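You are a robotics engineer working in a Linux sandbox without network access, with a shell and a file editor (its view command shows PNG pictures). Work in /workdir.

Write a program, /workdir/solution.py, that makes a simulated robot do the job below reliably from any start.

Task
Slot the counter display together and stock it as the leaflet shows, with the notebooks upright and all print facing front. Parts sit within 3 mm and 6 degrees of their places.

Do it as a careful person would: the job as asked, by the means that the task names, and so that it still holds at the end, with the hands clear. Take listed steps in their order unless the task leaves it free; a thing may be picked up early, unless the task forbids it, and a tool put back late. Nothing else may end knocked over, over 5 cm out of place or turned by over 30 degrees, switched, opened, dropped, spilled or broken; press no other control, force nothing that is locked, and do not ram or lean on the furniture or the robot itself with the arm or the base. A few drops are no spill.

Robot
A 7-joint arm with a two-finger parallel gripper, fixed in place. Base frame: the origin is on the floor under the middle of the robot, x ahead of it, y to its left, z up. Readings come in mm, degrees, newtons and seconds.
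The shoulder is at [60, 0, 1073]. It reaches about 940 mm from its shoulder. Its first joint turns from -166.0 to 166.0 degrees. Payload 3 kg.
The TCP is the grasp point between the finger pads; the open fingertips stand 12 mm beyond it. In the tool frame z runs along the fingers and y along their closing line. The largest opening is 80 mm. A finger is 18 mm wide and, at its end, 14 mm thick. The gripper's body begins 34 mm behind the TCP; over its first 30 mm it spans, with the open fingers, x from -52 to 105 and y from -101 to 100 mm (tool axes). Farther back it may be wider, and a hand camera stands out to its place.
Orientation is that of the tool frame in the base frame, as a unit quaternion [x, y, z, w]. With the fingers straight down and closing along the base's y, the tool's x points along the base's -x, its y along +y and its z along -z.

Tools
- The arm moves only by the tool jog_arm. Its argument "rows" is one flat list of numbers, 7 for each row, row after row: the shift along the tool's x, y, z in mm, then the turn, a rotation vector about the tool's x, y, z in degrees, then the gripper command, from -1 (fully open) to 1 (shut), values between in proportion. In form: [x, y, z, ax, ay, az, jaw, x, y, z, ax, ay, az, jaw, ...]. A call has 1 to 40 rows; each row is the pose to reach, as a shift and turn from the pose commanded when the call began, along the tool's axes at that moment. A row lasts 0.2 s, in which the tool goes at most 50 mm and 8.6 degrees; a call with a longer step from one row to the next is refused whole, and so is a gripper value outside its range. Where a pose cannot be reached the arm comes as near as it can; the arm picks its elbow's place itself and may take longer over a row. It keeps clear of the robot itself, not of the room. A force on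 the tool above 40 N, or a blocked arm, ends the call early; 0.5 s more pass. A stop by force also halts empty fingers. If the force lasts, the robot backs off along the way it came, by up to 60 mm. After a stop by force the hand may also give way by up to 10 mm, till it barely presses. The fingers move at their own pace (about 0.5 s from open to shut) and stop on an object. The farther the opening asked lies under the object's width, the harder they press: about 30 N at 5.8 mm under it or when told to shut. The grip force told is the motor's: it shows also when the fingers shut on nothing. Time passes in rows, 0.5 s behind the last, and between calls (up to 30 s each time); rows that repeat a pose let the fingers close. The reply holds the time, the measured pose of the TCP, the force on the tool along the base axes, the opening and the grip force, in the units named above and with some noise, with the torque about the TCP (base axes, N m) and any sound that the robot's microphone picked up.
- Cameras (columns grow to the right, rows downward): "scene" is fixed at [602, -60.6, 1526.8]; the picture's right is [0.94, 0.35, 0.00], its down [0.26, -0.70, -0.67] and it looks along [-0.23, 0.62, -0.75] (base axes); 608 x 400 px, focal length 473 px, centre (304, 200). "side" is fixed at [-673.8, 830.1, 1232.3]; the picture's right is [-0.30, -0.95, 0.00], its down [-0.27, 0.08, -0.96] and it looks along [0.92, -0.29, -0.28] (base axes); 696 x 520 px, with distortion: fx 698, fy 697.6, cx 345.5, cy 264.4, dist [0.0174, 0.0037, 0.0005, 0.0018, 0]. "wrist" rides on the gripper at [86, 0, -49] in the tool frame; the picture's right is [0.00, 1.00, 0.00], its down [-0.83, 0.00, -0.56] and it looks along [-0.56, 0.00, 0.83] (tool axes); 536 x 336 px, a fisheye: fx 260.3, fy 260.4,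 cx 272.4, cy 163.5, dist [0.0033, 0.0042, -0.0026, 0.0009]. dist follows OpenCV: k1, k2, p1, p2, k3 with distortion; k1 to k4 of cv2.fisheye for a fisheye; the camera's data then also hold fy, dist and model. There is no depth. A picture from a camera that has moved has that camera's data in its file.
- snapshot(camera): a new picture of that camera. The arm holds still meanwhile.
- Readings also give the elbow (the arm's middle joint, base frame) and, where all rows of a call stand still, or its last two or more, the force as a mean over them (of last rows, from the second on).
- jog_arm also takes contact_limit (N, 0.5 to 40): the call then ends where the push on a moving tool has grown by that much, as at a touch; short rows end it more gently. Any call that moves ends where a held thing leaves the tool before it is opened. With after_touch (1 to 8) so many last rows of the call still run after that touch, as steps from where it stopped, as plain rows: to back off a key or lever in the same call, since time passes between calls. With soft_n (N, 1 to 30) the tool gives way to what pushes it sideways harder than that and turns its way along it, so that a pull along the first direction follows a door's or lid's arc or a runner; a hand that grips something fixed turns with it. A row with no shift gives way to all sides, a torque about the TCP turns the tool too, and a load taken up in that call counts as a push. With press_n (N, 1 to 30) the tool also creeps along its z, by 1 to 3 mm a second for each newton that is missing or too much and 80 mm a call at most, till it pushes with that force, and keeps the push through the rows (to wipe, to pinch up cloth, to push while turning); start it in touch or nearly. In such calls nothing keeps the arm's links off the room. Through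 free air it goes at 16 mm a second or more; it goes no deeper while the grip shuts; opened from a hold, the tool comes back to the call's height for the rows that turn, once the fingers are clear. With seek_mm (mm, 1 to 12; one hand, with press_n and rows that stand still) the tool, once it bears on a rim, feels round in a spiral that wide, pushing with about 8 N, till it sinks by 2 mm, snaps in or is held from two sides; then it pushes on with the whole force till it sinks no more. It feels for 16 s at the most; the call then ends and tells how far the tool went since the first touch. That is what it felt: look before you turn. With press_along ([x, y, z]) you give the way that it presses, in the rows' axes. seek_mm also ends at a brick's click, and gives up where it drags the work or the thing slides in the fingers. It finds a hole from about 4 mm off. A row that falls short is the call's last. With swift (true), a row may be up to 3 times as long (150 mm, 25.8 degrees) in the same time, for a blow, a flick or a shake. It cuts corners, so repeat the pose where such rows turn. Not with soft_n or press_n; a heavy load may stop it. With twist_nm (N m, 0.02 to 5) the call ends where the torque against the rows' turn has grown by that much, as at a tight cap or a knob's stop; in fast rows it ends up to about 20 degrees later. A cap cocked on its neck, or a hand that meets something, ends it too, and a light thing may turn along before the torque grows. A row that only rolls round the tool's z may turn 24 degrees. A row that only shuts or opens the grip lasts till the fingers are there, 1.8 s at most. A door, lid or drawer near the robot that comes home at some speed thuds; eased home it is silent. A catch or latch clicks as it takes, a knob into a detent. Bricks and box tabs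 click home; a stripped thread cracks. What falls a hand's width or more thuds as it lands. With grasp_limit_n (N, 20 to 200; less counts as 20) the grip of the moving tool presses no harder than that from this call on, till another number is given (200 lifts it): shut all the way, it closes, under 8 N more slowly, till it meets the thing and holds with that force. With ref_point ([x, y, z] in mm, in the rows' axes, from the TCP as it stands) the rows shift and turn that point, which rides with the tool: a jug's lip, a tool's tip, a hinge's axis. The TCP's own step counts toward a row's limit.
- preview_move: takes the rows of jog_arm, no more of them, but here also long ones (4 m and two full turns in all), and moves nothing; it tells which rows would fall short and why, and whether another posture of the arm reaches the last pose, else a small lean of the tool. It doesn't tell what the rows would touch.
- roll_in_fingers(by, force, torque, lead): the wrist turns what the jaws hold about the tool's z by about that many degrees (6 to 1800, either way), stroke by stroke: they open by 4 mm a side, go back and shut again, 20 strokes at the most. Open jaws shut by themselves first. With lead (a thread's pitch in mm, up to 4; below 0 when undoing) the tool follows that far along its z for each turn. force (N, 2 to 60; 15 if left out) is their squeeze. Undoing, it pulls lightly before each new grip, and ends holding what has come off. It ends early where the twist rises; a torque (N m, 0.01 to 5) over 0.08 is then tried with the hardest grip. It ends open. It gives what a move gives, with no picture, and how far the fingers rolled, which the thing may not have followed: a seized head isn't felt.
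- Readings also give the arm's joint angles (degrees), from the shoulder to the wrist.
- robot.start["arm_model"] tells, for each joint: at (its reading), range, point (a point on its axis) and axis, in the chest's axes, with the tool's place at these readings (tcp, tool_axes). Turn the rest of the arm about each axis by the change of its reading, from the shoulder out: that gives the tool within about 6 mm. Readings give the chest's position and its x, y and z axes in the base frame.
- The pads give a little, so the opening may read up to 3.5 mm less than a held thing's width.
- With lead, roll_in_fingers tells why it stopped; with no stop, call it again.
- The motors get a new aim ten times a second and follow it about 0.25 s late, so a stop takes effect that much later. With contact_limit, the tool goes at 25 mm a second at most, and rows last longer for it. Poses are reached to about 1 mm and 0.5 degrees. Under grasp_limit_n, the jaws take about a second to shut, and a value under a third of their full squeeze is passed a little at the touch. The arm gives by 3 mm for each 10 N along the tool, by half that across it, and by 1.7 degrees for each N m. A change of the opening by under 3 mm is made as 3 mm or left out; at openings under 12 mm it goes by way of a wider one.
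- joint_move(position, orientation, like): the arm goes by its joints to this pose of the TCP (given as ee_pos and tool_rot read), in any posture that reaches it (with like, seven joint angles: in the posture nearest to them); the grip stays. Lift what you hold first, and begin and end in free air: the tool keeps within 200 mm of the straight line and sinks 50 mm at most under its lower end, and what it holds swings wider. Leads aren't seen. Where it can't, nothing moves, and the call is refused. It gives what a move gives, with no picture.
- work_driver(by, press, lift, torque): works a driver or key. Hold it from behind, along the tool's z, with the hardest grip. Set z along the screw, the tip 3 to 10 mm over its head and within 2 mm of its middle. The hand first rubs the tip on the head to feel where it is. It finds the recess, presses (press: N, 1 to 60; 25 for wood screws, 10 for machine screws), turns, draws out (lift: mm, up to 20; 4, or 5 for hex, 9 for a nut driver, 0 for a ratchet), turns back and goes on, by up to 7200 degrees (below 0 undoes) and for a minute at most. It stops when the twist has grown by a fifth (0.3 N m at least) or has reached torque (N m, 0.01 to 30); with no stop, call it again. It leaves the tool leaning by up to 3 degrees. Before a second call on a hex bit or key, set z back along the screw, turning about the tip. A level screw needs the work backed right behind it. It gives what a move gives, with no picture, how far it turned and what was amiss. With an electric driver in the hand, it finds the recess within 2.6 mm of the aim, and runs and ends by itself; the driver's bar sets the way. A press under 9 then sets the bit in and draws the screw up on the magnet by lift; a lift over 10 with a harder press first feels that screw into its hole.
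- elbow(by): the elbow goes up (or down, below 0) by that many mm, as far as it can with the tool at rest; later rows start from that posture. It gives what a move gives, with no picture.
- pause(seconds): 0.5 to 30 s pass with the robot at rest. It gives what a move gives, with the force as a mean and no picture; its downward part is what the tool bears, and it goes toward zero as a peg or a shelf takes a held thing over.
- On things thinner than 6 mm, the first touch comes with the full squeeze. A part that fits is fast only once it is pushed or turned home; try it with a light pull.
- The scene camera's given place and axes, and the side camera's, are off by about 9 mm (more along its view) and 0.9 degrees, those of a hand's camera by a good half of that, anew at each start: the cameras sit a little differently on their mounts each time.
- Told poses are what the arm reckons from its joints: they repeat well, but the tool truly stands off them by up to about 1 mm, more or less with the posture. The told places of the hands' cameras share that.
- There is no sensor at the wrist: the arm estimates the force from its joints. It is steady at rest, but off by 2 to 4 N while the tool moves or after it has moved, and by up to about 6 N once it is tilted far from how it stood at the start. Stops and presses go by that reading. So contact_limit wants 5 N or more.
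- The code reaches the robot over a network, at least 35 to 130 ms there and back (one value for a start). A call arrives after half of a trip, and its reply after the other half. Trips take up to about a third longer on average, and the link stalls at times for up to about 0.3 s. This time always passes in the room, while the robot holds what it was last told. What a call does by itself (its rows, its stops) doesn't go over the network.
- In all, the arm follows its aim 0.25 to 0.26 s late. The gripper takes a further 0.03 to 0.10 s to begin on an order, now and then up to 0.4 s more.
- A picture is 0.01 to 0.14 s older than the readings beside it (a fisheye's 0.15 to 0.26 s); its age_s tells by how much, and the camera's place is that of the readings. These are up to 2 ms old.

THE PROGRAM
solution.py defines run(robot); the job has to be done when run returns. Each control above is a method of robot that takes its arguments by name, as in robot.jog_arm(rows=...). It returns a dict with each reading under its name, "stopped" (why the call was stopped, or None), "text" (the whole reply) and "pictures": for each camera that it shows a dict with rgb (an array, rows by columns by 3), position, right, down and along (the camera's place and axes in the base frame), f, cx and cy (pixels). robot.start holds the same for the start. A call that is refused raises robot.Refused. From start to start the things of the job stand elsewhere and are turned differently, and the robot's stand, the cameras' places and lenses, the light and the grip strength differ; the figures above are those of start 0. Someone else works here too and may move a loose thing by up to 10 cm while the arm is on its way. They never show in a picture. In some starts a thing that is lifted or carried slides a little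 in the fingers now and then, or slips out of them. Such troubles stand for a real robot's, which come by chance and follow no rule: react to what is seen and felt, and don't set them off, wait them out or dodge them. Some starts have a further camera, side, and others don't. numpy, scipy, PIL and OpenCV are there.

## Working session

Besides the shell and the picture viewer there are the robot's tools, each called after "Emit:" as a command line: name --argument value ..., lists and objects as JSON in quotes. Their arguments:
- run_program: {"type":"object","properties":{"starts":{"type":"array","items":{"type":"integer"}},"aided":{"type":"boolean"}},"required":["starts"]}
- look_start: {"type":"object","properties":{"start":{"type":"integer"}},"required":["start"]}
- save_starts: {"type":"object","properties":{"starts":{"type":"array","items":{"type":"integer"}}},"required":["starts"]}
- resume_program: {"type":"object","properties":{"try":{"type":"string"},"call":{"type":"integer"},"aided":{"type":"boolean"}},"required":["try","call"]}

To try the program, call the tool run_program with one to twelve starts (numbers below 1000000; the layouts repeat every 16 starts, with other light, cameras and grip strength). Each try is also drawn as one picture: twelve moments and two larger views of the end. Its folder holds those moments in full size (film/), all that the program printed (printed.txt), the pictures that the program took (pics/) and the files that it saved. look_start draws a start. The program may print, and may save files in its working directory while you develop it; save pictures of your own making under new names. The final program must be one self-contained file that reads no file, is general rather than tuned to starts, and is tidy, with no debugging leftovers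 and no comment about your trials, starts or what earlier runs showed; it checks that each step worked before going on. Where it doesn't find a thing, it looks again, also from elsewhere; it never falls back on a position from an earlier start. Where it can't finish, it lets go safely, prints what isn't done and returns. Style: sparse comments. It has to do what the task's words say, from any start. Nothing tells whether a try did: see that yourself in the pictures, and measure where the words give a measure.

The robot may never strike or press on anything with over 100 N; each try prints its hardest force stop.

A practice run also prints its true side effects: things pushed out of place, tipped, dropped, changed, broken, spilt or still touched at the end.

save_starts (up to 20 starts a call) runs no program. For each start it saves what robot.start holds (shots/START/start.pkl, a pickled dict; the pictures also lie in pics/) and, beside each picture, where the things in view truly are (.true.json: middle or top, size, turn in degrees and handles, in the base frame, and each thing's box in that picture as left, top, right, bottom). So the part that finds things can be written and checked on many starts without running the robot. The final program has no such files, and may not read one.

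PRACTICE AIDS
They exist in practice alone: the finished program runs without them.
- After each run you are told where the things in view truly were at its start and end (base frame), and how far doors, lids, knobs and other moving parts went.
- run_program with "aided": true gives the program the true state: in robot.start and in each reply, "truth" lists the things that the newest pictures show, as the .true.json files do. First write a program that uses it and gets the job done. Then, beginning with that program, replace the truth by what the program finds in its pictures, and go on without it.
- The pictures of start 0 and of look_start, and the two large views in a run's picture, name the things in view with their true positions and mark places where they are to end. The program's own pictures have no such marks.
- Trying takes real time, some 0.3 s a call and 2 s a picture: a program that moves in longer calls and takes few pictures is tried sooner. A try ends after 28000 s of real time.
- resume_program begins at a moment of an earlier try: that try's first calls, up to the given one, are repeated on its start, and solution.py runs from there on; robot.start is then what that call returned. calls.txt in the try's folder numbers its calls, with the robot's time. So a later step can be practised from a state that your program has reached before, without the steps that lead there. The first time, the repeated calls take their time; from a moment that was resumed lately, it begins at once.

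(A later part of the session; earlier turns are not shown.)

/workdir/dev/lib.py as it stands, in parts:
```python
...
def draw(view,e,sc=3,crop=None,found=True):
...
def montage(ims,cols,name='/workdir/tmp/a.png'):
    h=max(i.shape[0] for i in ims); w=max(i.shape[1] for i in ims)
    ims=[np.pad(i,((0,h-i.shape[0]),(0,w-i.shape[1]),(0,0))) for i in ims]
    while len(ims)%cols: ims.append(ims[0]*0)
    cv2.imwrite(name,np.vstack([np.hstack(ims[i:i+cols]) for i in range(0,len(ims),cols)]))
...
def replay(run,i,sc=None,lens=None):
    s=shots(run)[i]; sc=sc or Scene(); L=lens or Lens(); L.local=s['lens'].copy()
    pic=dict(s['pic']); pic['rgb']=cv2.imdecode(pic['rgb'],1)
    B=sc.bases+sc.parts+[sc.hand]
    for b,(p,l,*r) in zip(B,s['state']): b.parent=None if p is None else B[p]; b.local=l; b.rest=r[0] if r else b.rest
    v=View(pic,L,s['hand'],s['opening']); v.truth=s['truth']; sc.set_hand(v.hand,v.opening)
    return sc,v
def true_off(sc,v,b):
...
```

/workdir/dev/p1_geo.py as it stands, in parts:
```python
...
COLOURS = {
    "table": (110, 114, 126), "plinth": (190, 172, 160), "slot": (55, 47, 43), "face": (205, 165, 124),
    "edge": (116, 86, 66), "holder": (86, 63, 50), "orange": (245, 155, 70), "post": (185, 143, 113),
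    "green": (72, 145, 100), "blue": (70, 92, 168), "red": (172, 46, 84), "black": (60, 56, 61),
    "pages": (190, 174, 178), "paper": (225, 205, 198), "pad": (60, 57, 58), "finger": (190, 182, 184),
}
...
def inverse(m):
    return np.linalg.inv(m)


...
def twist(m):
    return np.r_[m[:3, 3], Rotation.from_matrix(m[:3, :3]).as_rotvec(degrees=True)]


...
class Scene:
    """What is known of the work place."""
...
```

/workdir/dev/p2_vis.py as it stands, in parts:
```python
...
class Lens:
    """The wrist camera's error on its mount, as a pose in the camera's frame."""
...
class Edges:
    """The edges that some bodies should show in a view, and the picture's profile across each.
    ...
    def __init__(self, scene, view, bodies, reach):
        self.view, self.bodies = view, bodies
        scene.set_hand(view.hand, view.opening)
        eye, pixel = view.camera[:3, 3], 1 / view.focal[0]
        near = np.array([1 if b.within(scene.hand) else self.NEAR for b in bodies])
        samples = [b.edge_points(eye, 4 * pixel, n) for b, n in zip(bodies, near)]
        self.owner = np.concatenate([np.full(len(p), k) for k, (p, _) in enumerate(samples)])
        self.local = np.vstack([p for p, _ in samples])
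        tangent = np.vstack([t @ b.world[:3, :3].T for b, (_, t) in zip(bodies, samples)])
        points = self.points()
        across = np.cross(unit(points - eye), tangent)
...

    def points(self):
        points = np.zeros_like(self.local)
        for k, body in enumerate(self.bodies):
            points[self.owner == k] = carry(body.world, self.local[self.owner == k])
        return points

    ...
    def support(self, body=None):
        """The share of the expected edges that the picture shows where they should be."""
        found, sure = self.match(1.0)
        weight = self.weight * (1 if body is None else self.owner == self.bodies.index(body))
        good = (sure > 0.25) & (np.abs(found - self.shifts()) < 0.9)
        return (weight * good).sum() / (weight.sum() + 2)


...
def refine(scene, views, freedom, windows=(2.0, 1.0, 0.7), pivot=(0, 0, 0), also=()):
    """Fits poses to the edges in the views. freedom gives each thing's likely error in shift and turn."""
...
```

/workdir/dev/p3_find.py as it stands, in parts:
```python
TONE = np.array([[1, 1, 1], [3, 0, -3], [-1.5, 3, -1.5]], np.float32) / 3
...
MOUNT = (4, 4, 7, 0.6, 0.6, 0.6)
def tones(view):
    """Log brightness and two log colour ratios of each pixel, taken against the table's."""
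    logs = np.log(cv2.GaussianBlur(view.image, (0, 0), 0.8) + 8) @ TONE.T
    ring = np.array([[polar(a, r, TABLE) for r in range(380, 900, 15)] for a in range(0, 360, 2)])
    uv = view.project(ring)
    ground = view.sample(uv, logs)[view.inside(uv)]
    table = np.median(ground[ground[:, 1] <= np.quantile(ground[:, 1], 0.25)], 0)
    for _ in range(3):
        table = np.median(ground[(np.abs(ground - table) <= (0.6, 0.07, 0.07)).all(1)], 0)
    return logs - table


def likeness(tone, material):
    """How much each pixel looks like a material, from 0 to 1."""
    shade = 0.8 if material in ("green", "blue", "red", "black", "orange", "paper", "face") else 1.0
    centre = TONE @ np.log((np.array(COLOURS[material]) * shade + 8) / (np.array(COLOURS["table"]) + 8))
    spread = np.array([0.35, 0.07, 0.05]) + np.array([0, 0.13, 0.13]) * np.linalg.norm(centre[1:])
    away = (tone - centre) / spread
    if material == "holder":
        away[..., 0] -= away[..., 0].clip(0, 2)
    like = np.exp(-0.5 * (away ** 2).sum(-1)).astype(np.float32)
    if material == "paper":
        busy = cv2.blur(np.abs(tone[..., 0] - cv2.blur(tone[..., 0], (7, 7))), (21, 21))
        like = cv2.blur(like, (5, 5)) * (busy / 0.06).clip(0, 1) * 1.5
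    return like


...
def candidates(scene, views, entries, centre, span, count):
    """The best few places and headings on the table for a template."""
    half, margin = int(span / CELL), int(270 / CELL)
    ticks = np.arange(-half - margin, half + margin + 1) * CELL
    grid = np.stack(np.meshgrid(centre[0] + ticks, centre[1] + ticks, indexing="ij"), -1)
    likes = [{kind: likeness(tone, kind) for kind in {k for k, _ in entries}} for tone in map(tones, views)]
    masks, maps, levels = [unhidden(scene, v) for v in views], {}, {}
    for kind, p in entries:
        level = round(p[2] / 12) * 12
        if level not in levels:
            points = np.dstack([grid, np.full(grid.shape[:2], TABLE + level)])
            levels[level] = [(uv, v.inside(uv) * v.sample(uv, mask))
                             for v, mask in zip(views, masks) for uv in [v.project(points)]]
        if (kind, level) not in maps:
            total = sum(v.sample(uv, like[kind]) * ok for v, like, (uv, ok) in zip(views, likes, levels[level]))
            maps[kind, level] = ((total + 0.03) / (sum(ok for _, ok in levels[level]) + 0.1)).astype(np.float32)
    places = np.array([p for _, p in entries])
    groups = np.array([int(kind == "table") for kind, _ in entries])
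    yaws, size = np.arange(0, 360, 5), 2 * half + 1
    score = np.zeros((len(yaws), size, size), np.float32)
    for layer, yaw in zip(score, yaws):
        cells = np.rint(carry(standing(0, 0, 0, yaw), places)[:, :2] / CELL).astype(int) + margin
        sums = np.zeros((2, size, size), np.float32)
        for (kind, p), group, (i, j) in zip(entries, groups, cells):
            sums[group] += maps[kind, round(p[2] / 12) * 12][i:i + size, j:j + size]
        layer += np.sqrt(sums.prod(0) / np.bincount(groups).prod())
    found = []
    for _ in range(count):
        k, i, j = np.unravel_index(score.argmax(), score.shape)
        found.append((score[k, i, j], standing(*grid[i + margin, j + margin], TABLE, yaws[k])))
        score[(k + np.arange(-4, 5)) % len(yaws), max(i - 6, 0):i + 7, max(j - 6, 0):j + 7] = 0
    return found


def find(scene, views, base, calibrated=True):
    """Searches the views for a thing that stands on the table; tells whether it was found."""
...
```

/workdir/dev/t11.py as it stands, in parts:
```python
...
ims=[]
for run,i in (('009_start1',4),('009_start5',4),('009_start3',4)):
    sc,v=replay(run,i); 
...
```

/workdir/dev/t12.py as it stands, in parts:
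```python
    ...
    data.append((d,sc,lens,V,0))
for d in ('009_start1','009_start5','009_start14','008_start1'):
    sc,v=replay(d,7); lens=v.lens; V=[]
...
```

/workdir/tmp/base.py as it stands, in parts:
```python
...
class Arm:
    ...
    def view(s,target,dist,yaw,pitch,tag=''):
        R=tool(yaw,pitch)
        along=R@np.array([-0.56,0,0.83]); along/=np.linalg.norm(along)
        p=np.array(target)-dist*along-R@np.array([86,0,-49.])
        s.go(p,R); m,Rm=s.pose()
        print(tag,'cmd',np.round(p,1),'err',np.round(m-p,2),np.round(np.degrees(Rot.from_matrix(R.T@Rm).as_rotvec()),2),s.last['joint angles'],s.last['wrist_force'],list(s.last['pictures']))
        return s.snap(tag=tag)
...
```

View /workdir/tmp/a.png

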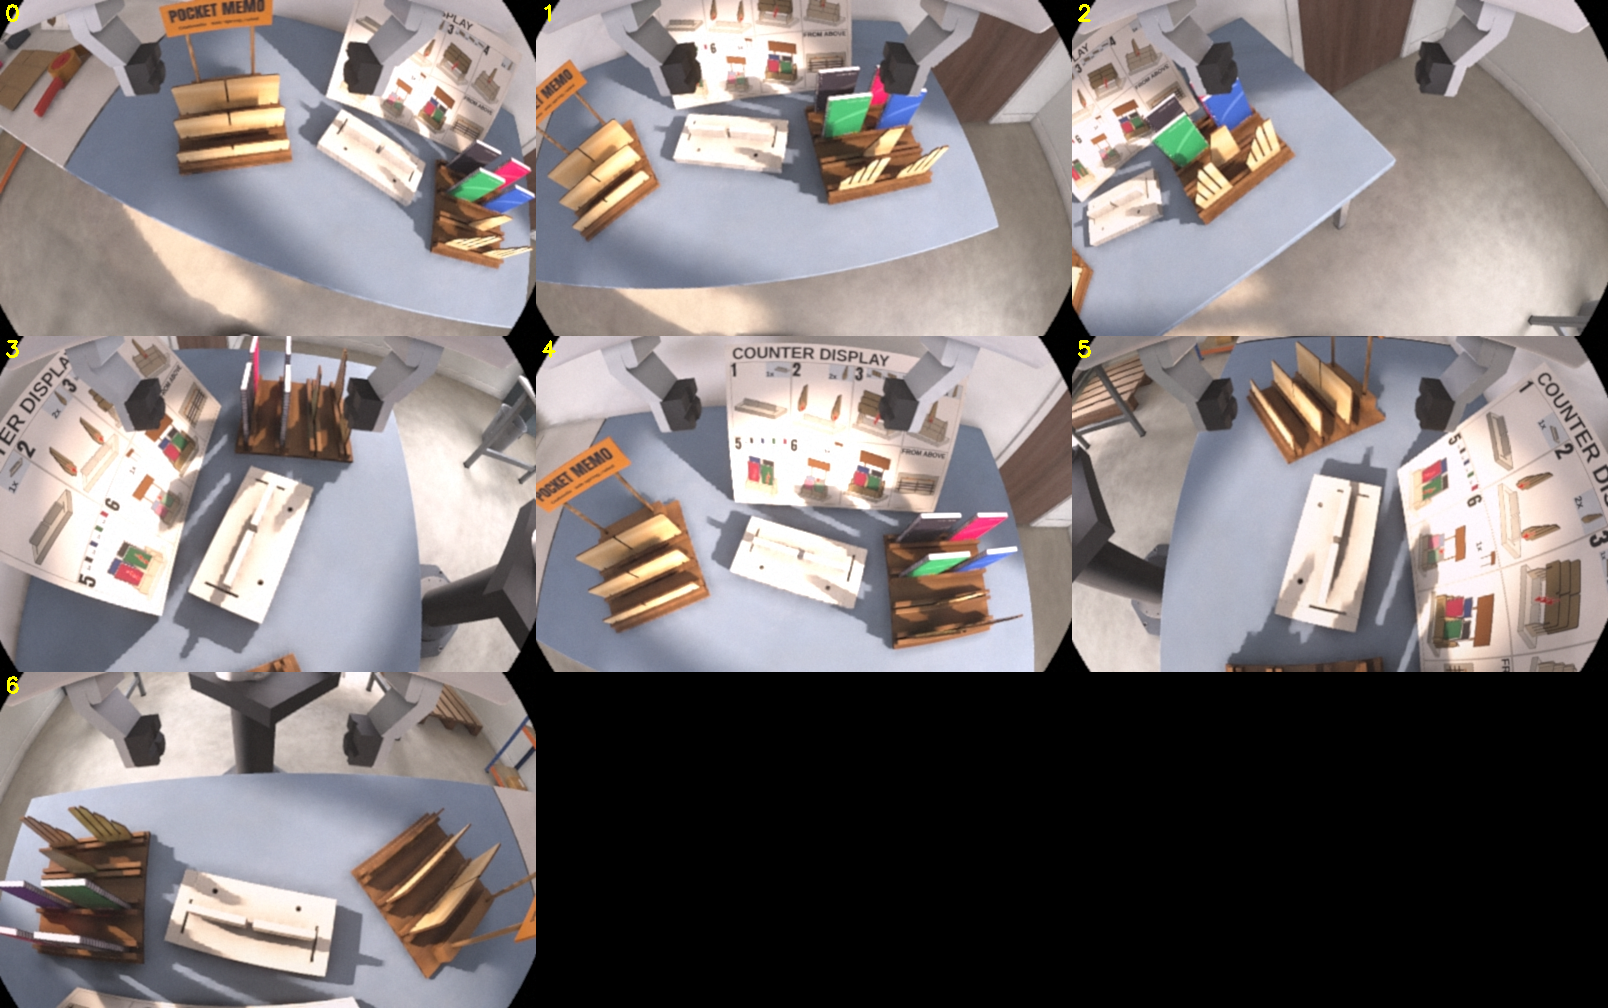

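```bash
cd /workdir/dev; cat t4.py; cat > t14.py <<'EOF'
from lib import *
ims=[]
for i in (1,3,4,5):
    sc,v=replay('009_start3',i); t=tones(v)
    ims+= [v.image.astype(np.uint8)[::-1,::-1,::-1]]+[np.dstack([(likeness(t,m).clip(0,1)*255).astype(np.uint8)[::-1,::-1]]*3) for m in ('table','plinth')]
    if i==3:
        for p in [(330,150),(250,250),(100,300),(260,160),(280,200)]: print(p,t[335-p[1],535-p[0]],v.image[335-p[1],535-p[0]])
montage(ims,3)
EOF
python t14.py
```

```text
from lib import *
F=pickle.load(open('fits.pkl','rb')); ims=[]
for d in RUNS:
    L=load(d); sc=Scene(); lens=Lens()
    V=[View(l['pic'],lens,hand_of(l),80) for i,l in enumerate(L[:3])]
    t=time.time(); print(d)
    for b,m in zip(sc.bases,F[d][1]):
        ok=find(sc,V,b,b is not sc.plinth); lens.local=F[d][0]
        if not ok: print('   NOT FOUND')
        elif m is not None:
            e=twist(inverse(m)@b.local)
            if np.abs(e[:2]).max()>10 or abs(e[5])>2: print('   WRONG',e)
    print('  ',round(time.time()-t,1))
    if sc.leaflet.local is not None: ims.append(draw(V[2],Edges(sc,V[2],[sc.leaflet],3),2,(150,0,500,150)))
montage(ims,3)
(330, 150) [-0.02  0.    0.  ] [187. 189. 204.]
(250, 250) [0.25 0.13 0.05] [255. 254. 246.]
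(100, 300) [-0.65 -0.08 -0.01] [ 89.  94. 108.]
(260, 160) [0.18 0.25 0.05] [253. 236. 213.]
(280, 200) [0.26 0.09 0.03] [255. 255. 255.]
```

View /workdir/tmp/a.png

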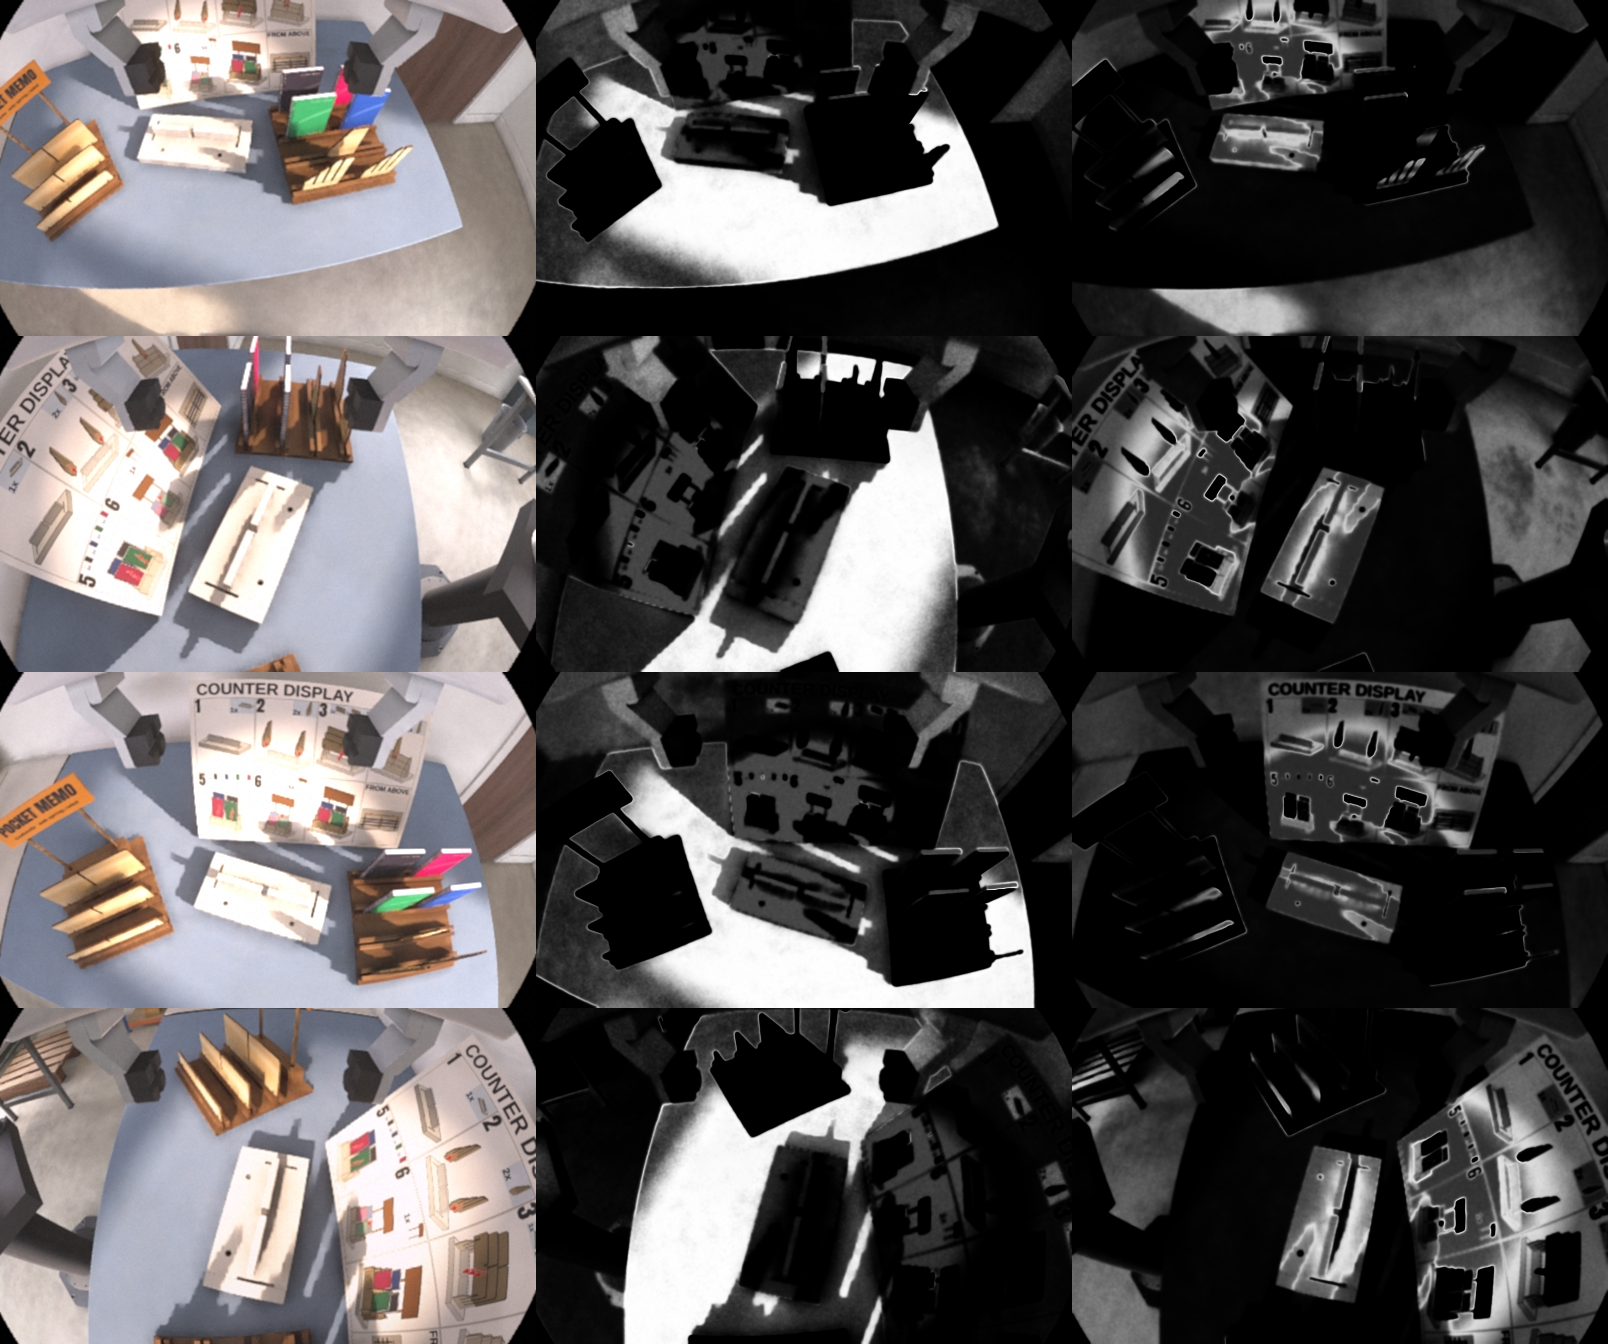

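```bash
cd /workdir/dev; cp -r /workdir/dev /workdir/tmp/dev_backup_011; python - <<'EOF'
import re
s=open('p3_find.py').read()
s=s.replace('''    """Log brightness and two log colour ratios of each pixel, taken against the table's."""
    logs = np.log(cv2.GaussianBlur(view.image, (0, 0), 0.8) + 8) @ TONE.T
''','''    """Log brightness and two log colour ratios of each pixel, taken against the table's, and how washed out it is."""
    image = cv2.GaussianBlur(view.image, (0, 0), 0.8)
    logs = np.log(image + 8) @ TONE.T
''')
s=s.replace('''    return logs - table


def likeness(tone, material):''','''    return logs - table, ((image.mean(2) - 230) / 15).clip(0, 1)


def likeness(tone, washed, material):''')
s=s.replace('''    away = (tone - centre) / spread
    if material == "holder":
        away[..., 0] -= away[..., 0].clip(0, 2)
    like = np.exp(-0.5 * (away ** 2).sum(-1)).astype(np.float32)
''','''    away = tone - centre
    darker, lighter = {"table": (-0.6, 0.3), "holder": (0, 0.7)}.get(material, (-0.1, 0.1))
    away -= away[..., :1].clip(darker, lighter) * (1, 0.1, 0)
    like = np.exp(-0.5 * ((away / spread) ** 2).sum(-1)).astype(np.float32)
    if material in ("plinth", "paper"):
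        like = np.maximum(like, washed)
''')
s=s.replace("likeness(tone, kind) for kind","likeness(*tone, kind) for kind")
open('p3_find.py','w').write(s)
s=open('p2_vis.py').read()
s=s.replace("self.view, self.bodies = view, bodies\n","self.view, self.bodies, self.hand = view, bodies, scene.hand\n")
s=s.replace('''    def points(self):
        points = np.zeros_like(self.local)
''','''    def points(self):
        self.hand.local, points = self.view.hand, np.zeros_like(self.local)
''')
open('p2_vis.py','w').write(s)
EOF
cat > t14.py <<'EOF'
from lib import *
for run in ('009_start3','009_start14','009_start1','009_start5'):
    print(run); lens=Lens(); sc=Scene()
    V=[]
    for i in range(7):
        v=replay(run,i)[1]; v.lens=lens; V.append(v)
    find(sc,V[:3],sc.plinth,False); a=sc.plinth.local
    E=refine(sc,V[3:],{sc.plinth:FLAT,lens:MOUNT},(8,6,4,3,2,1)); print(twist(lens.local),[e.support() for e in E],twist(inverse(a)@sc.plinth.local))
    E=refine(sc,V[3:],{sc.plinth:FLAT,lens:MOUNT},(5,4,3,2,1,.7),also=[sc.hand]); print(twist(lens.local),[(round(e.support(sc.plinth),2),round(e.support(sc.hand),2)) for e in E], true_off(sc,V[4],sc.plinth))
    for b in sc.bases[1:]: find(sc,V[:3],b)
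EOF
python t14.py; python t4.py 2>&1 | cut -c1-150
```

```text
009_start3
find plinth [[0.88 0.70] [0.40 0.67] [0.19 0.67] [0.54 0.66] [0.13 0.63] [0.19 0.63]]
[-4.14 -1.19 -4.84 -0.21 -0.39 -0.37] [np.float64(0.9651031252589318), np.float64(0.8592518001501119), np.float64(0.9317511130914257), np.float64(0.9366188596090724)] [-3.86 -2.1   0.   -0.   -0.    0.25]
[-4.01 -1.71 -5.42 -0.3  -0.44 -0.23] [(np.float64(0.96), np.float64(0.97)), (np.float64(0.85), np.float64(0.97)), (np.float64(0.94), np.float64(0.97)), (np.float64(0.94), np.float64(0.96))] [-0.32  0.43 -0.  ]
find book holder [[0.78 0.49] [0.21 0.39] [0.20 0.39] [0.38 0.37] [0.14 0.37] [0.13 0.36]]
find board holder [[0.75 0.53] [0.19 0.50] [0.12 0.49] [0.14 0.49] [0.21 0.48] [0.17 0.48]]
find leaflet [[0.14 0.66] [0.25 0.65] [0.37 0.64] [0.16 0.63] [0.17 0.62] [0.18 0.61]]
009_start14
find plinth [[0.95 0.78] [0.42 0.77] [0.16 0.68] [0.18 0.68] [0.17 0.67] [0.22 0.66]]
[ 0.94  1.59 -2.86  0.01  0.36  0.02] [np.float64(0.9167233896878928), np.float64(0.9380311410910734), np.float64(0.9264618535376307), np.float64(0.9916063783147055)] [ 1.31 -3.29 -0.   -0.   -0.    0.11]
[ 3.34  2.1  -2.03  0.11 -0.    0.05] [(np.float64(0.92), np.float64(0.97)), (np.float64(0.94), np.float64(0.97)), (np.float64(0.93), np.float64(0.94)), (np.float64(0.99), np.float64(0.93))] [0.62 0.68 0.  ]
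find book holder [[0.91 0.58] [0.21 0.45] [0.25 0.44] [0.38 0.44] [0.15 0.41] [0.11 0.41]]
find board holder [[0.78 0.72] [0.16 0.66] [0.21 0.64] [0.45 0.63] [0.19 0.62] [0.26 0.62]]
find leaflet [[0.94 0.85] [0.47 0.82] [0.48 0.81] [0.23 0.77] [0.19 0.76] [0.49 0.76]]
009_start1
find plinth [[0.44 0.82] [0.88 0.82] [0.39 0.71] [0.36 0.71] [0.16 0.69] [0.19 0.69]]
[  2.01   1.93 -12.05  -0.11   0.18  -0.45] [np.float64(0.9202421987700036), np.float64(0.9509314056030922), np.float64(0.9324237671607724), np.float64(0.9908028394829107)] [-1.65  5.13  0.    0.    0.    0.37]
[  0.58   1.97 -12.31  -0.11   0.39  -0.49] [(np.float64(0.91), np.float64(0.94)), (np.float64(0.95), np.float64(0.94)), (np.float64(0.93), np.float64(0.97)), (np.float64(0.99), np.float64(0.95))] [-0.28 -0.54 -0.  ]
find book holder [[0.88 0.63] [0.43 0.51] [0.12 0.47] [0.21 0.47] [0.21 0.46] [0.15 0.44]]
find board holder [[0.72 0.73] [0.15 0.65] [0.37 0.65] [0.17 0.65] [0.14 0.65] [0.17 0.63]]
find leaflet [[0.94 0.83] [0.39 0.82] [0.53 0.80] [0.25 0.78] [0.51 0.77] [0.12 0.74]]
009_start5
find plinth [[0.53 0.75] [0.93 0.74] [0.20 0.68] [0.13 0.68] [0.14 0.67] [0.30 0.67]]
[ 2.5   2.89 -1.4   0.29  0.46 -0.2 ] [np.float64(0.9165806169304705), np.float64(0.9789535885571474), np.float64(0.9524288850788399), np.float64(0.9857372731326174)] [-2.01 -4.1   0.   -0.   -0.    0.88]
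[ 3.85  1.59 -1.8   0.1   0.26 -0.21] [(np.float64(0.91), np.float64(0.94)), (np.float64(0.99), np.float64(0.92)), (np.float64(0.94), np.float64(0.97)), (np.float64(0.99), np.float64(0.91))] [-0.26  0.75 -0.  ]
find book holder [[0.83 0.60] [0.41 0.49] [0.09 0.42] [0.22 0.42] [0.15 0.42] [0.09 0.42]]
find board holder [[0.74 0.70] [0.18 0.63] [0.21 0.62] [0.23 0.62] [0.16 0.61] [0.16 0.60]]
find leaflet [[0.49 0.84] [0.96 0.83] [0.47 0.79] [0.71 0.76] [0.19 0.75] [0.19 0.75]]
006_start10
find plinth [[0.48 0.70] [0.97 0.69] [0.11 0.68] [0.16 0.66] [0.15 0.65] [0.11 0.65]]
find book holder [[0.92 0.60] [0.40 0.54] [0.15 0.46] [0.20 0.45] [0.19 0.44] [0.26 0.43]]
find board holder [[0.81 0.72] [0.13 0.64] [0.15 0.61] [0.45 0.61] [0.09 0.61] [0.20 0.60]]
find leaflet [[0.58 0.78] [0.55 0.76] [0.32 0.75] [0.19 0.74] [0.21 0.74] [0.55 0.73]]
   7.0
006_start4
find plinth [[0.97 0.78] [0.44 0.77] [0.23 0.71] [0.14 0.70] [0.10 0.68] [0.18 0.68]]
find book holder [[0.91 0.62] [0.16 0.52] [0.20 0.47] [0.17 0.47] [0.15 0.46] [0.18 0.45]]
find board holder [[0.81 0.75] [0.16 0.65] [0.11 0.64] [0.22 0.63] [0.15 0.62] [0.47 0.62]]
find leaflet [[0.65 0.84] [0.92 0.83] [0.48 0.79] [0.92 0.78] [0.55 0.77] [0.16 0.76]]
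   6.9
006_start5
find plinth [[0.43 0.75] [0.93 0.73] [0.36 0.68] [0.13 0.68] [0.13 0.67] [0.16 0.67]]
find book holder [[0.83 0.60] [0.31 0.49] [0.19 0.43] [0.20 0.42] [0.19 0.42] [0.19 0.41]]
find board holder [[0.64 0.71] [0.17 0.63] [0.19 0.62] [0.15 0.61] [0.14 0.61] [0.14 0.60]]
find leaflet [[0.94 0.81] [0.59 0.81] [0.65 0.79] [0.64 0.76] [0.93 0.75] [0.43 0.74]]
   7.4
006_start7
find plinth [[0.93 0.75] [0.44 0.74] [0.13 0.68] [0.11 0.68] [0.24 0.67] [0.22 0.66]]
find book holder [[0.89 0.61] [0.44 0.52] [0.23 0.49] [0.20 0.48] [0.24 0.48] [0.34 0.46]]
find board holder [[0.77 0.77] [0.45 0.67] [0.16 0.66] [0.19 0.65] [0.21 0.63] [0.19 0.62]]
find leaflet [[0.91 0.79] [0.25 0.79] [0.66 0.78] [0.58 0.78] [0.20 0.78] [0.32 0.76]]
   7.5
006_start8
find plinth [[0.88 0.69] [0.44 0.68] [0.32 0.63] [0.22 0.62] [0.13 0.61] [0.12 0.61]]
find book holder [[0.87 0.59] [0.38 0.42] [0.22 0.40] [0.28 0.39] [0.31 0.39] [0.11 0.39]]
find board holder [[0.78 0.66] [0.20 0.62] [0.28 0.60] [0.19 0.59] [0.21 0.58] [0.17 0.57]]
find leaflet [[0.62 0.82] [0.93 0.78] [0.20 0.78] [0.53 0.76] [0.64 0.75] [0.20 0.74]]
   7.0
006_start9
find plinth [[0.49 0.76] [0.92 0.75] [0.18 0.70] [0.08 0.69] [0.35 0.68] [0.15 0.68]]
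find book holder [[0.88 0.63] [0.17 0.51] [0.17 0.51] [0.36 0.49] [0.30 0.46] [0.19 0.45]]
find board holder [[0.73 0.76] [0.15 0.67] [0.40 0.65] [0.13 0.65] [0.14 0.63] [0.22 0.63]]
find leaflet [[0.58 0.78] [0.62 0.77] [0.97 0.77] [0.63 0.73] [0.57 0.73] [0.72 0.70]]
   7.1
007_start1000
find plinth [[0.95 0.67] [0.40 0.65] [0.32 0.63] [0.10 0.62] [0.19 0.62] [0.19 0.62]]
find book holder [[0.89 0.58] [0.33 0.41] [0.18 0.40] [0.33 0.40] [0.25 0.40] [0.15 0.40]]
find board holder [[0.72 0.67] [0.16 0.62] [0.15 0.60] [0.23 0.59] [0.17 0.59] [0.13 0.58]]
find leaflet [[0.91 0.76] [0.45 0.73] [0.51 0.73] [0.31 0.72] [0.63 0.70] [0.33 0.70]]
   7.3
007_start1001
find plinth [[0.96 0.68] [0.50 0.68] [0.11 0.65] [0.15 0.64] [0.37 0.63] [0.15 0.63]]
find book holder [[0.89 0.60] [0.16 0.49] [0.14 0.49] [0.37 0.46] [0.20 0.45] [0.31 0.44]]
find board holder [[0.78 0.72] [0.13 0.65] [0.13 0.63] [0.15 0.62] [0.47 0.62] [0.25 0.62]]
find leaflet [[0.59 0.79] [0.60 0.78] [0.95 0.77] [0.63 0.74] [0.72 0.72] [0.55 0.71]]
   7.3
007_start1002
find plinth [[0.96 0.78] [0.55 0.77] [0.36 0.70] [0.15 0.70] [0.36 0.69] [0.18 0.68]]
find book holder [[0.93 0.63] [0.43 0.56] [0.17 0.48] [0.22 0.46] [0.27 0.44] [0.18 0.44]]
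find board holder [[0.80 0.75] [0.17 0.66] [0.11 0.64] [0.44 0.64] [0.17 0.64] [0.23 0.61]]
find leaflet [[0.57 0.85] [0.96 0.83] [0.33 0.80] [0.17 0.79] [0.24 0.77] [0.53 0.76]]
   7.1
007_start1004
find plinth [[0.17 0.71] [0.47 0.70] [0.91 0.69] [0.30 0.66] [0.10 0.66] [0.17 0.65]]
find book holder [[0.86 0.53] [0.25 0.49] [0.24 0.43] [0.16 0.43] [0.10 0.42] [0.34 0.41]]
find board holder [[0.77 0.73] [0.15 0.65] [0.13 0.62] [0.16 0.61] [0.20 0.60] [0.43 0.60]]
find leaflet [[0.93 0.79] [0.41 0.77] [0.93 0.77] [0.56 0.75] [0.19 0.74] [0.16 0.74]]
   6.8
007_start1005
find plinth [[0.45 0.80] [0.93 0.79] [0.19 0.70] [0.20 0.70] [0.14 0.69] [0.16 0.69]]
find book holder [[0.85 0.57] [0.36 0.50] [0.16 0.45] [0.29 0.43] [0.13 0.42] [0.08 0.42]]
find board holder [[0.68 0.73] [0.13 0.67] [0.34 0.64] [0.09 0.64] [0.12 0.63] [0.15 0.63]]
find leaflet [[0.59 0.78] [0.98 0.78] [0.55 0.74] [0.45 0.72] [0.38 0.70] [0.17 0.70]]
   7.1
007_start1006
find plinth [[0.89 0.79] [0.53 0.79] [0.17 0.70] [0.16 0.69] [0.18 0.68] [0.19 0.68]]
find book holder [[0.91 0.63] [0.30 0.52] [0.24 0.46] [0.39 0.44] [0.19 0.43] [0.22 0.42]]
find board holder [[0.76 0.72] [0.18 0.64] [0.41 0.61] [0.19 0.60] [0.20 0.60] [0.22 0.59]]
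find leaflet [[0.50 0.89] [0.60 0.88] [0.43 0.86] [0.22 0.82] [0.55 0.81] [0.55 0.79]]
   7.7
007_start2017
find plinth [[0.93 0.74] [0.41 0.74] [0.33 0.69] [0.16 0.66] [0.24 0.66] [0.29 0.66]]
find book holder [[0.88 0.61] [0.14 0.50] [0.18 0.47] [0.17 0.44] [0.17 0.44] [0.30 0.44]]
find board holder [[0.78 0.74] [0.12 0.65] [0.44 0.63] [0.10 0.62] [0.13 0.61] [0.13 0.60]]
find leaflet [[0.59 0.80] [0.55 0.76] [0.55 0.76] [0.94 0.75] [0.61 0.72] [0.34 0.70]]
   7.3
007_start2020
find plinth [[0.96 0.76] [0.44 0.75] [0.19 0.70] [0.19 0.68] [0.21 0.68] [0.18 0.67]]
find book holder [[0.92 0.62] [0.19 0.51] [0.19 0.48] [0.18 0.46] [0.20 0.45] [0.18 0.45]]
find board holder [[0.84 0.77] [0.17 0.65] [0.12 0.65] [0.23 0.64] [0.50 0.64] [0.14 0.62]]
find leaflet [[0.58 0.87] [0.93 0.85] [0.65 0.82] [0.22 0.81] [0.27 0.81] [0.94 0.79]]
   7.3
```

```bash
cd /workdir/dev; python - <<'EOF'
s=open('p3_find.py').read()
s=s.replace('''    groups = np.array([int(kind == "table") for kind, _ in entries])
''','''    reach = places[:, :2] / np.abs(places[:, :2]).max(0)
    sides = 1 + 2 * np.abs(reach).argmax(1) + (reach.sum(1) > 0)
    groups = np.unique(sides * [kind == "table" for kind, _ in entries], return_inverse=True)[1]
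    counts = np.bincount(groups)[:, None, None]
''')
s=s.replace('''        sums = np.zeros((2, size, size), np.float32)
''','''        sums = np.zeros((len(counts), size, size), np.float32)
''')
s=s.replace('''        layer += np.sqrt(sums.prod(0) / np.bincount(groups).prod())
''','''        means = (sums + 0.3) / (counts + 1)
        layer += np.sqrt(means[0] * np.exp(np.log(means[1:] + 0.05).mean(0)))
''')
open('p3_find.py','w').write(s)
EOF
cat > t14.py <<'EOF'
from lib import *
ims=[]
for run in ('009_start3','009_start14','009_start1','009_start5'):
    print(run); lens=Lens(); sc=Scene()
    V=[]
    for i in range(7):
        v=replay(run,i)[1]; v.lens=lens; V.append(v)
    find(sc,V[:3],sc.plinth,False); a=sc.plinth.local
    E=refine(sc,V[3:],{sc.plinth:FLAT,lens:MOUNT},(8,6,4,3,2,1))
    E=refine(sc,V[3:],{sc.plinth:FLAT,lens:MOUNT},(5,4,3,2,1,.7),also=[sc.hand])
    for b in sc.bases[1:]: find(sc,V[:3],b)
    sc.leaflet.local=None; find(sc,V[:3]+V[4:5],sc.leaflet)
    if sc.leaflet.local is not None: ims.append(draw(V[4],Edges(sc,V[4],[sc.leaflet],3),1))
montage(ims,2)
EOF
python t14.py > o1.txt & python t4.py 2>&1 | cut -c1-150 | grep -v "^ *[0-9.]*$" | awk '/plinth|WRONG|NOT|start/'; wait; cat o1.txt
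```

```text
006_start10
find plinth [[0.97 0.70] [0.48 0.69] [0.16 0.67] [0.16 0.67] [0.12 0.65] [0.20 0.64]]
006_start4
find plinth [[0.97 0.79] [0.44 0.78] [0.23 0.72] [0.14 0.72] [0.18 0.69] [0.15 0.68]]
006_start5
find plinth [[0.43 0.75] [0.93 0.75] [0.21 0.67] [0.12 0.67] [0.18 0.67] [0.15 0.66]]
006_start7
find plinth [[0.93 0.76] [0.44 0.76] [0.11 0.68] [0.23 0.67] [0.24 0.66] [0.20 0.65]]
006_start8
find plinth [[0.44 0.69] [0.88 0.68] [0.19 0.62] [0.21 0.61] [0.21 0.59] [0.16 0.59]]
006_start9
find plinth [[0.92 0.76] [0.48 0.75] [0.14 0.70] [0.13 0.69] [0.08 0.69] [0.14 0.69]]
007_start1000
find plinth [[0.40 0.67] [0.95 0.67] [0.17 0.62] [0.18 0.61] [0.15 0.60] [0.15 0.60]]
007_start1001
find plinth [[0.97 0.69] [0.50 0.67] [0.15 0.65] [0.14 0.64] [0.17 0.63] [0.12 0.63]]
007_start1002
find plinth [[0.96 0.79] [0.55 0.78] [0.15 0.69] [0.17 0.69] [0.20 0.67] [0.15 0.67]]
007_start1004
find plinth [[0.47 0.71] [0.91 0.70] [0.14 0.66] [0.29 0.65] [0.18 0.64] [0.32 0.63]]
007_start1005
find plinth [[0.45 0.81] [0.93 0.79] [0.18 0.70] [0.10 0.70] [0.13 0.69] [0.12 0.69]]
007_start1006
find plinth [[0.89 0.80] [0.53 0.79] [0.17 0.70] [0.17 0.70] [0.22 0.69] [0.20 0.67]]
007_start2017
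find plinth [[0.93 0.75] [0.41 0.75] [0.14 0.66] [0.15 0.66] [0.13 0.66] [0.18 0.66]]
007_start2020
find plinth [[0.96 0.77] [0.44 0.76] [0.14 0.71] [0.22 0.71] [0.18 0.68] [0.17 0.67]]
009_start3
find plinth [[0.52 0.68] [0.31 0.67] [0.82 0.64] [0.54 0.64] [0.19 0.62] [0.19 0.62]]
find book holder [[0.79 0.42] [0.13 0.36] [0.20 0.36] [0.14 0.35] [0.21 0.35] [0.10 0.35]]
find board holder [[0.14 0.51] [0.16 0.49] [0.12 0.49] [0.14 0.48] [0.17 0.47] [0.75 0.47]]
find leaflet [[0.25 0.64] [0.36 0.64] [0.21 0.63] [0.36 0.60] [0.19 0.60] [0.17 0.59]]
find leaflet [[0.23 0.71] [0.28 0.69] [0.19 0.65] [0.19 0.63] [0.14 0.62] [0.18 0.62]]
009_start14
find plinth [[0.95 0.79] [0.42 0.77] [0.17 0.69] [0.12 0.68] [0.22 0.68] [0.17 0.67]]
find book holder [[0.91 0.55] [0.15 0.44] [0.17 0.42] [0.37 0.41] [0.46 0.40] [0.18 0.39]]
find board holder [[0.78 0.70] [0.17 0.64] [0.16 0.63] [0.16 0.63] [0.43 0.60] [0.15 0.59]]
find leaflet [[0.94 0.84] [0.47 0.81] [0.48 0.81] [0.94 0.76] [0.12 0.76] [0.49 0.75]]
find leaflet [[0.87 0.86] [0.49 0.83] [0.48 0.83] [0.53 0.77] [0.11 0.77] [0.24 0.77]]
009_start1
find plinth [[0.44 0.83] [0.88 0.82] [0.30 0.70] [0.36 0.70] [0.16 0.69] [0.25 0.69]]
find book holder [[0.88 0.57] [0.43 0.46] [0.18 0.44] [0.21 0.44] [0.15 0.44] [0.18 0.42]]
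find board holder [[0.72 0.72] [0.14 0.67] [0.14 0.64] [0.12 0.63] [0.14 0.62] [0.29 0.61]]
find leaflet [[0.94 0.83] [0.39 0.82] [0.53 0.79] [0.51 0.77] [0.24 0.77] [0.94 0.75]]
find leaflet [[0.96 0.86] [0.48 0.84] [0.53 0.82] [0.40 0.78] [0.57 0.77] [0.13 0.76]]
009_start5
find plinth [[0.93 0.76] [0.53 0.75] [0.19 0.68] [0.15 0.67] [0.17 0.67] [0.20 0.67]]
find book holder [[0.83 0.54] [0.18 0.44] [0.29 0.41] [0.18 0.40] [0.03 0.40] [0.22 0.40]]
find board holder [[0.74 0.69] [0.18 0.63] [0.18 0.61] [0.15 0.60] [0.20 0.59] [0.16 0.59]]
find leaflet [[0.49 0.84] [0.96 0.83] [0.52 0.79] [0.71 0.75] [0.16 0.75] [0.48 0.75]]
find leaflet [[0.96 0.86] [0.45 0.84] [0.49 0.81] [0.34 0.76] [0.49 0.76] [0.54 0.76]]
```

```bash
cd /workdir/dev; cat > t15.py <<'EOF'
from lib import *
run='009_start3'; lens=Lens(); sc=Scene(); V=[]
for i in range(7):
    v=replay(run,i)[1]; v.lens=lens; V.append(v)
ims=[]
for i in (0,1):
    v=V[i]; t=tones(v)
    ims+= [v.image.astype(np.uint8)[::-1,::-1,::-1]]+[np.dstack([(likeness(*t,m).clip(0,1)*255).astype(np.uint8)[::-1,::-1]]*3) for m in ('table','plinth','holder','paper','orange')]
    for p in [(230,95),(230,125),(230,165),(220,20),(850-536,170)]: print(p,t[0][335-p[1],535-p[0]],v.image[335-p[1],535-p[0]])
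for m in ('holder','face','edge','orange','plinth'): print(m,TONE @ np.log((np.array(COLOURS[m]) + 8) / (np.array(COLOURS["table"]) + 8)))
montage(ims,3)
EOF
python t15.py
```

```text
(230, 95) [-0.29  0.76  0.07] [200. 148. 100.]
(230, 125) [-0.21  0.78  0.09] [207. 152.  99.]
(230, 165) [-0.76  0.88  0.01] [127.  80.  52.]
(220, 20) [-0.5   1.25  0.12] [202. 122.  60.]
(314, 170) [0.03 0.01 0.  ] [188. 191. 207.]
(230, 95) [-0.47  0.16 -0.01] [124. 116. 115.]
(230, 125) [0.21 0.2  0.06] [255. 249. 229.]
(230, 165) [-0.05  0.28  0.01] [207. 184. 171.]
(220, 20) [0.14 0.25 0.02] [244. 222. 207.]
(314, 170) [-0.85  0.87  0.02] [122.  79.  52.]
holder [-0.54  0.61 -0.01]
face [0.31 0.61 0.06]
edge [-0.27  0.64  0.01]
orange [0.17 1.3  0.18]
plinth [0.38 0.29 0.02]
```

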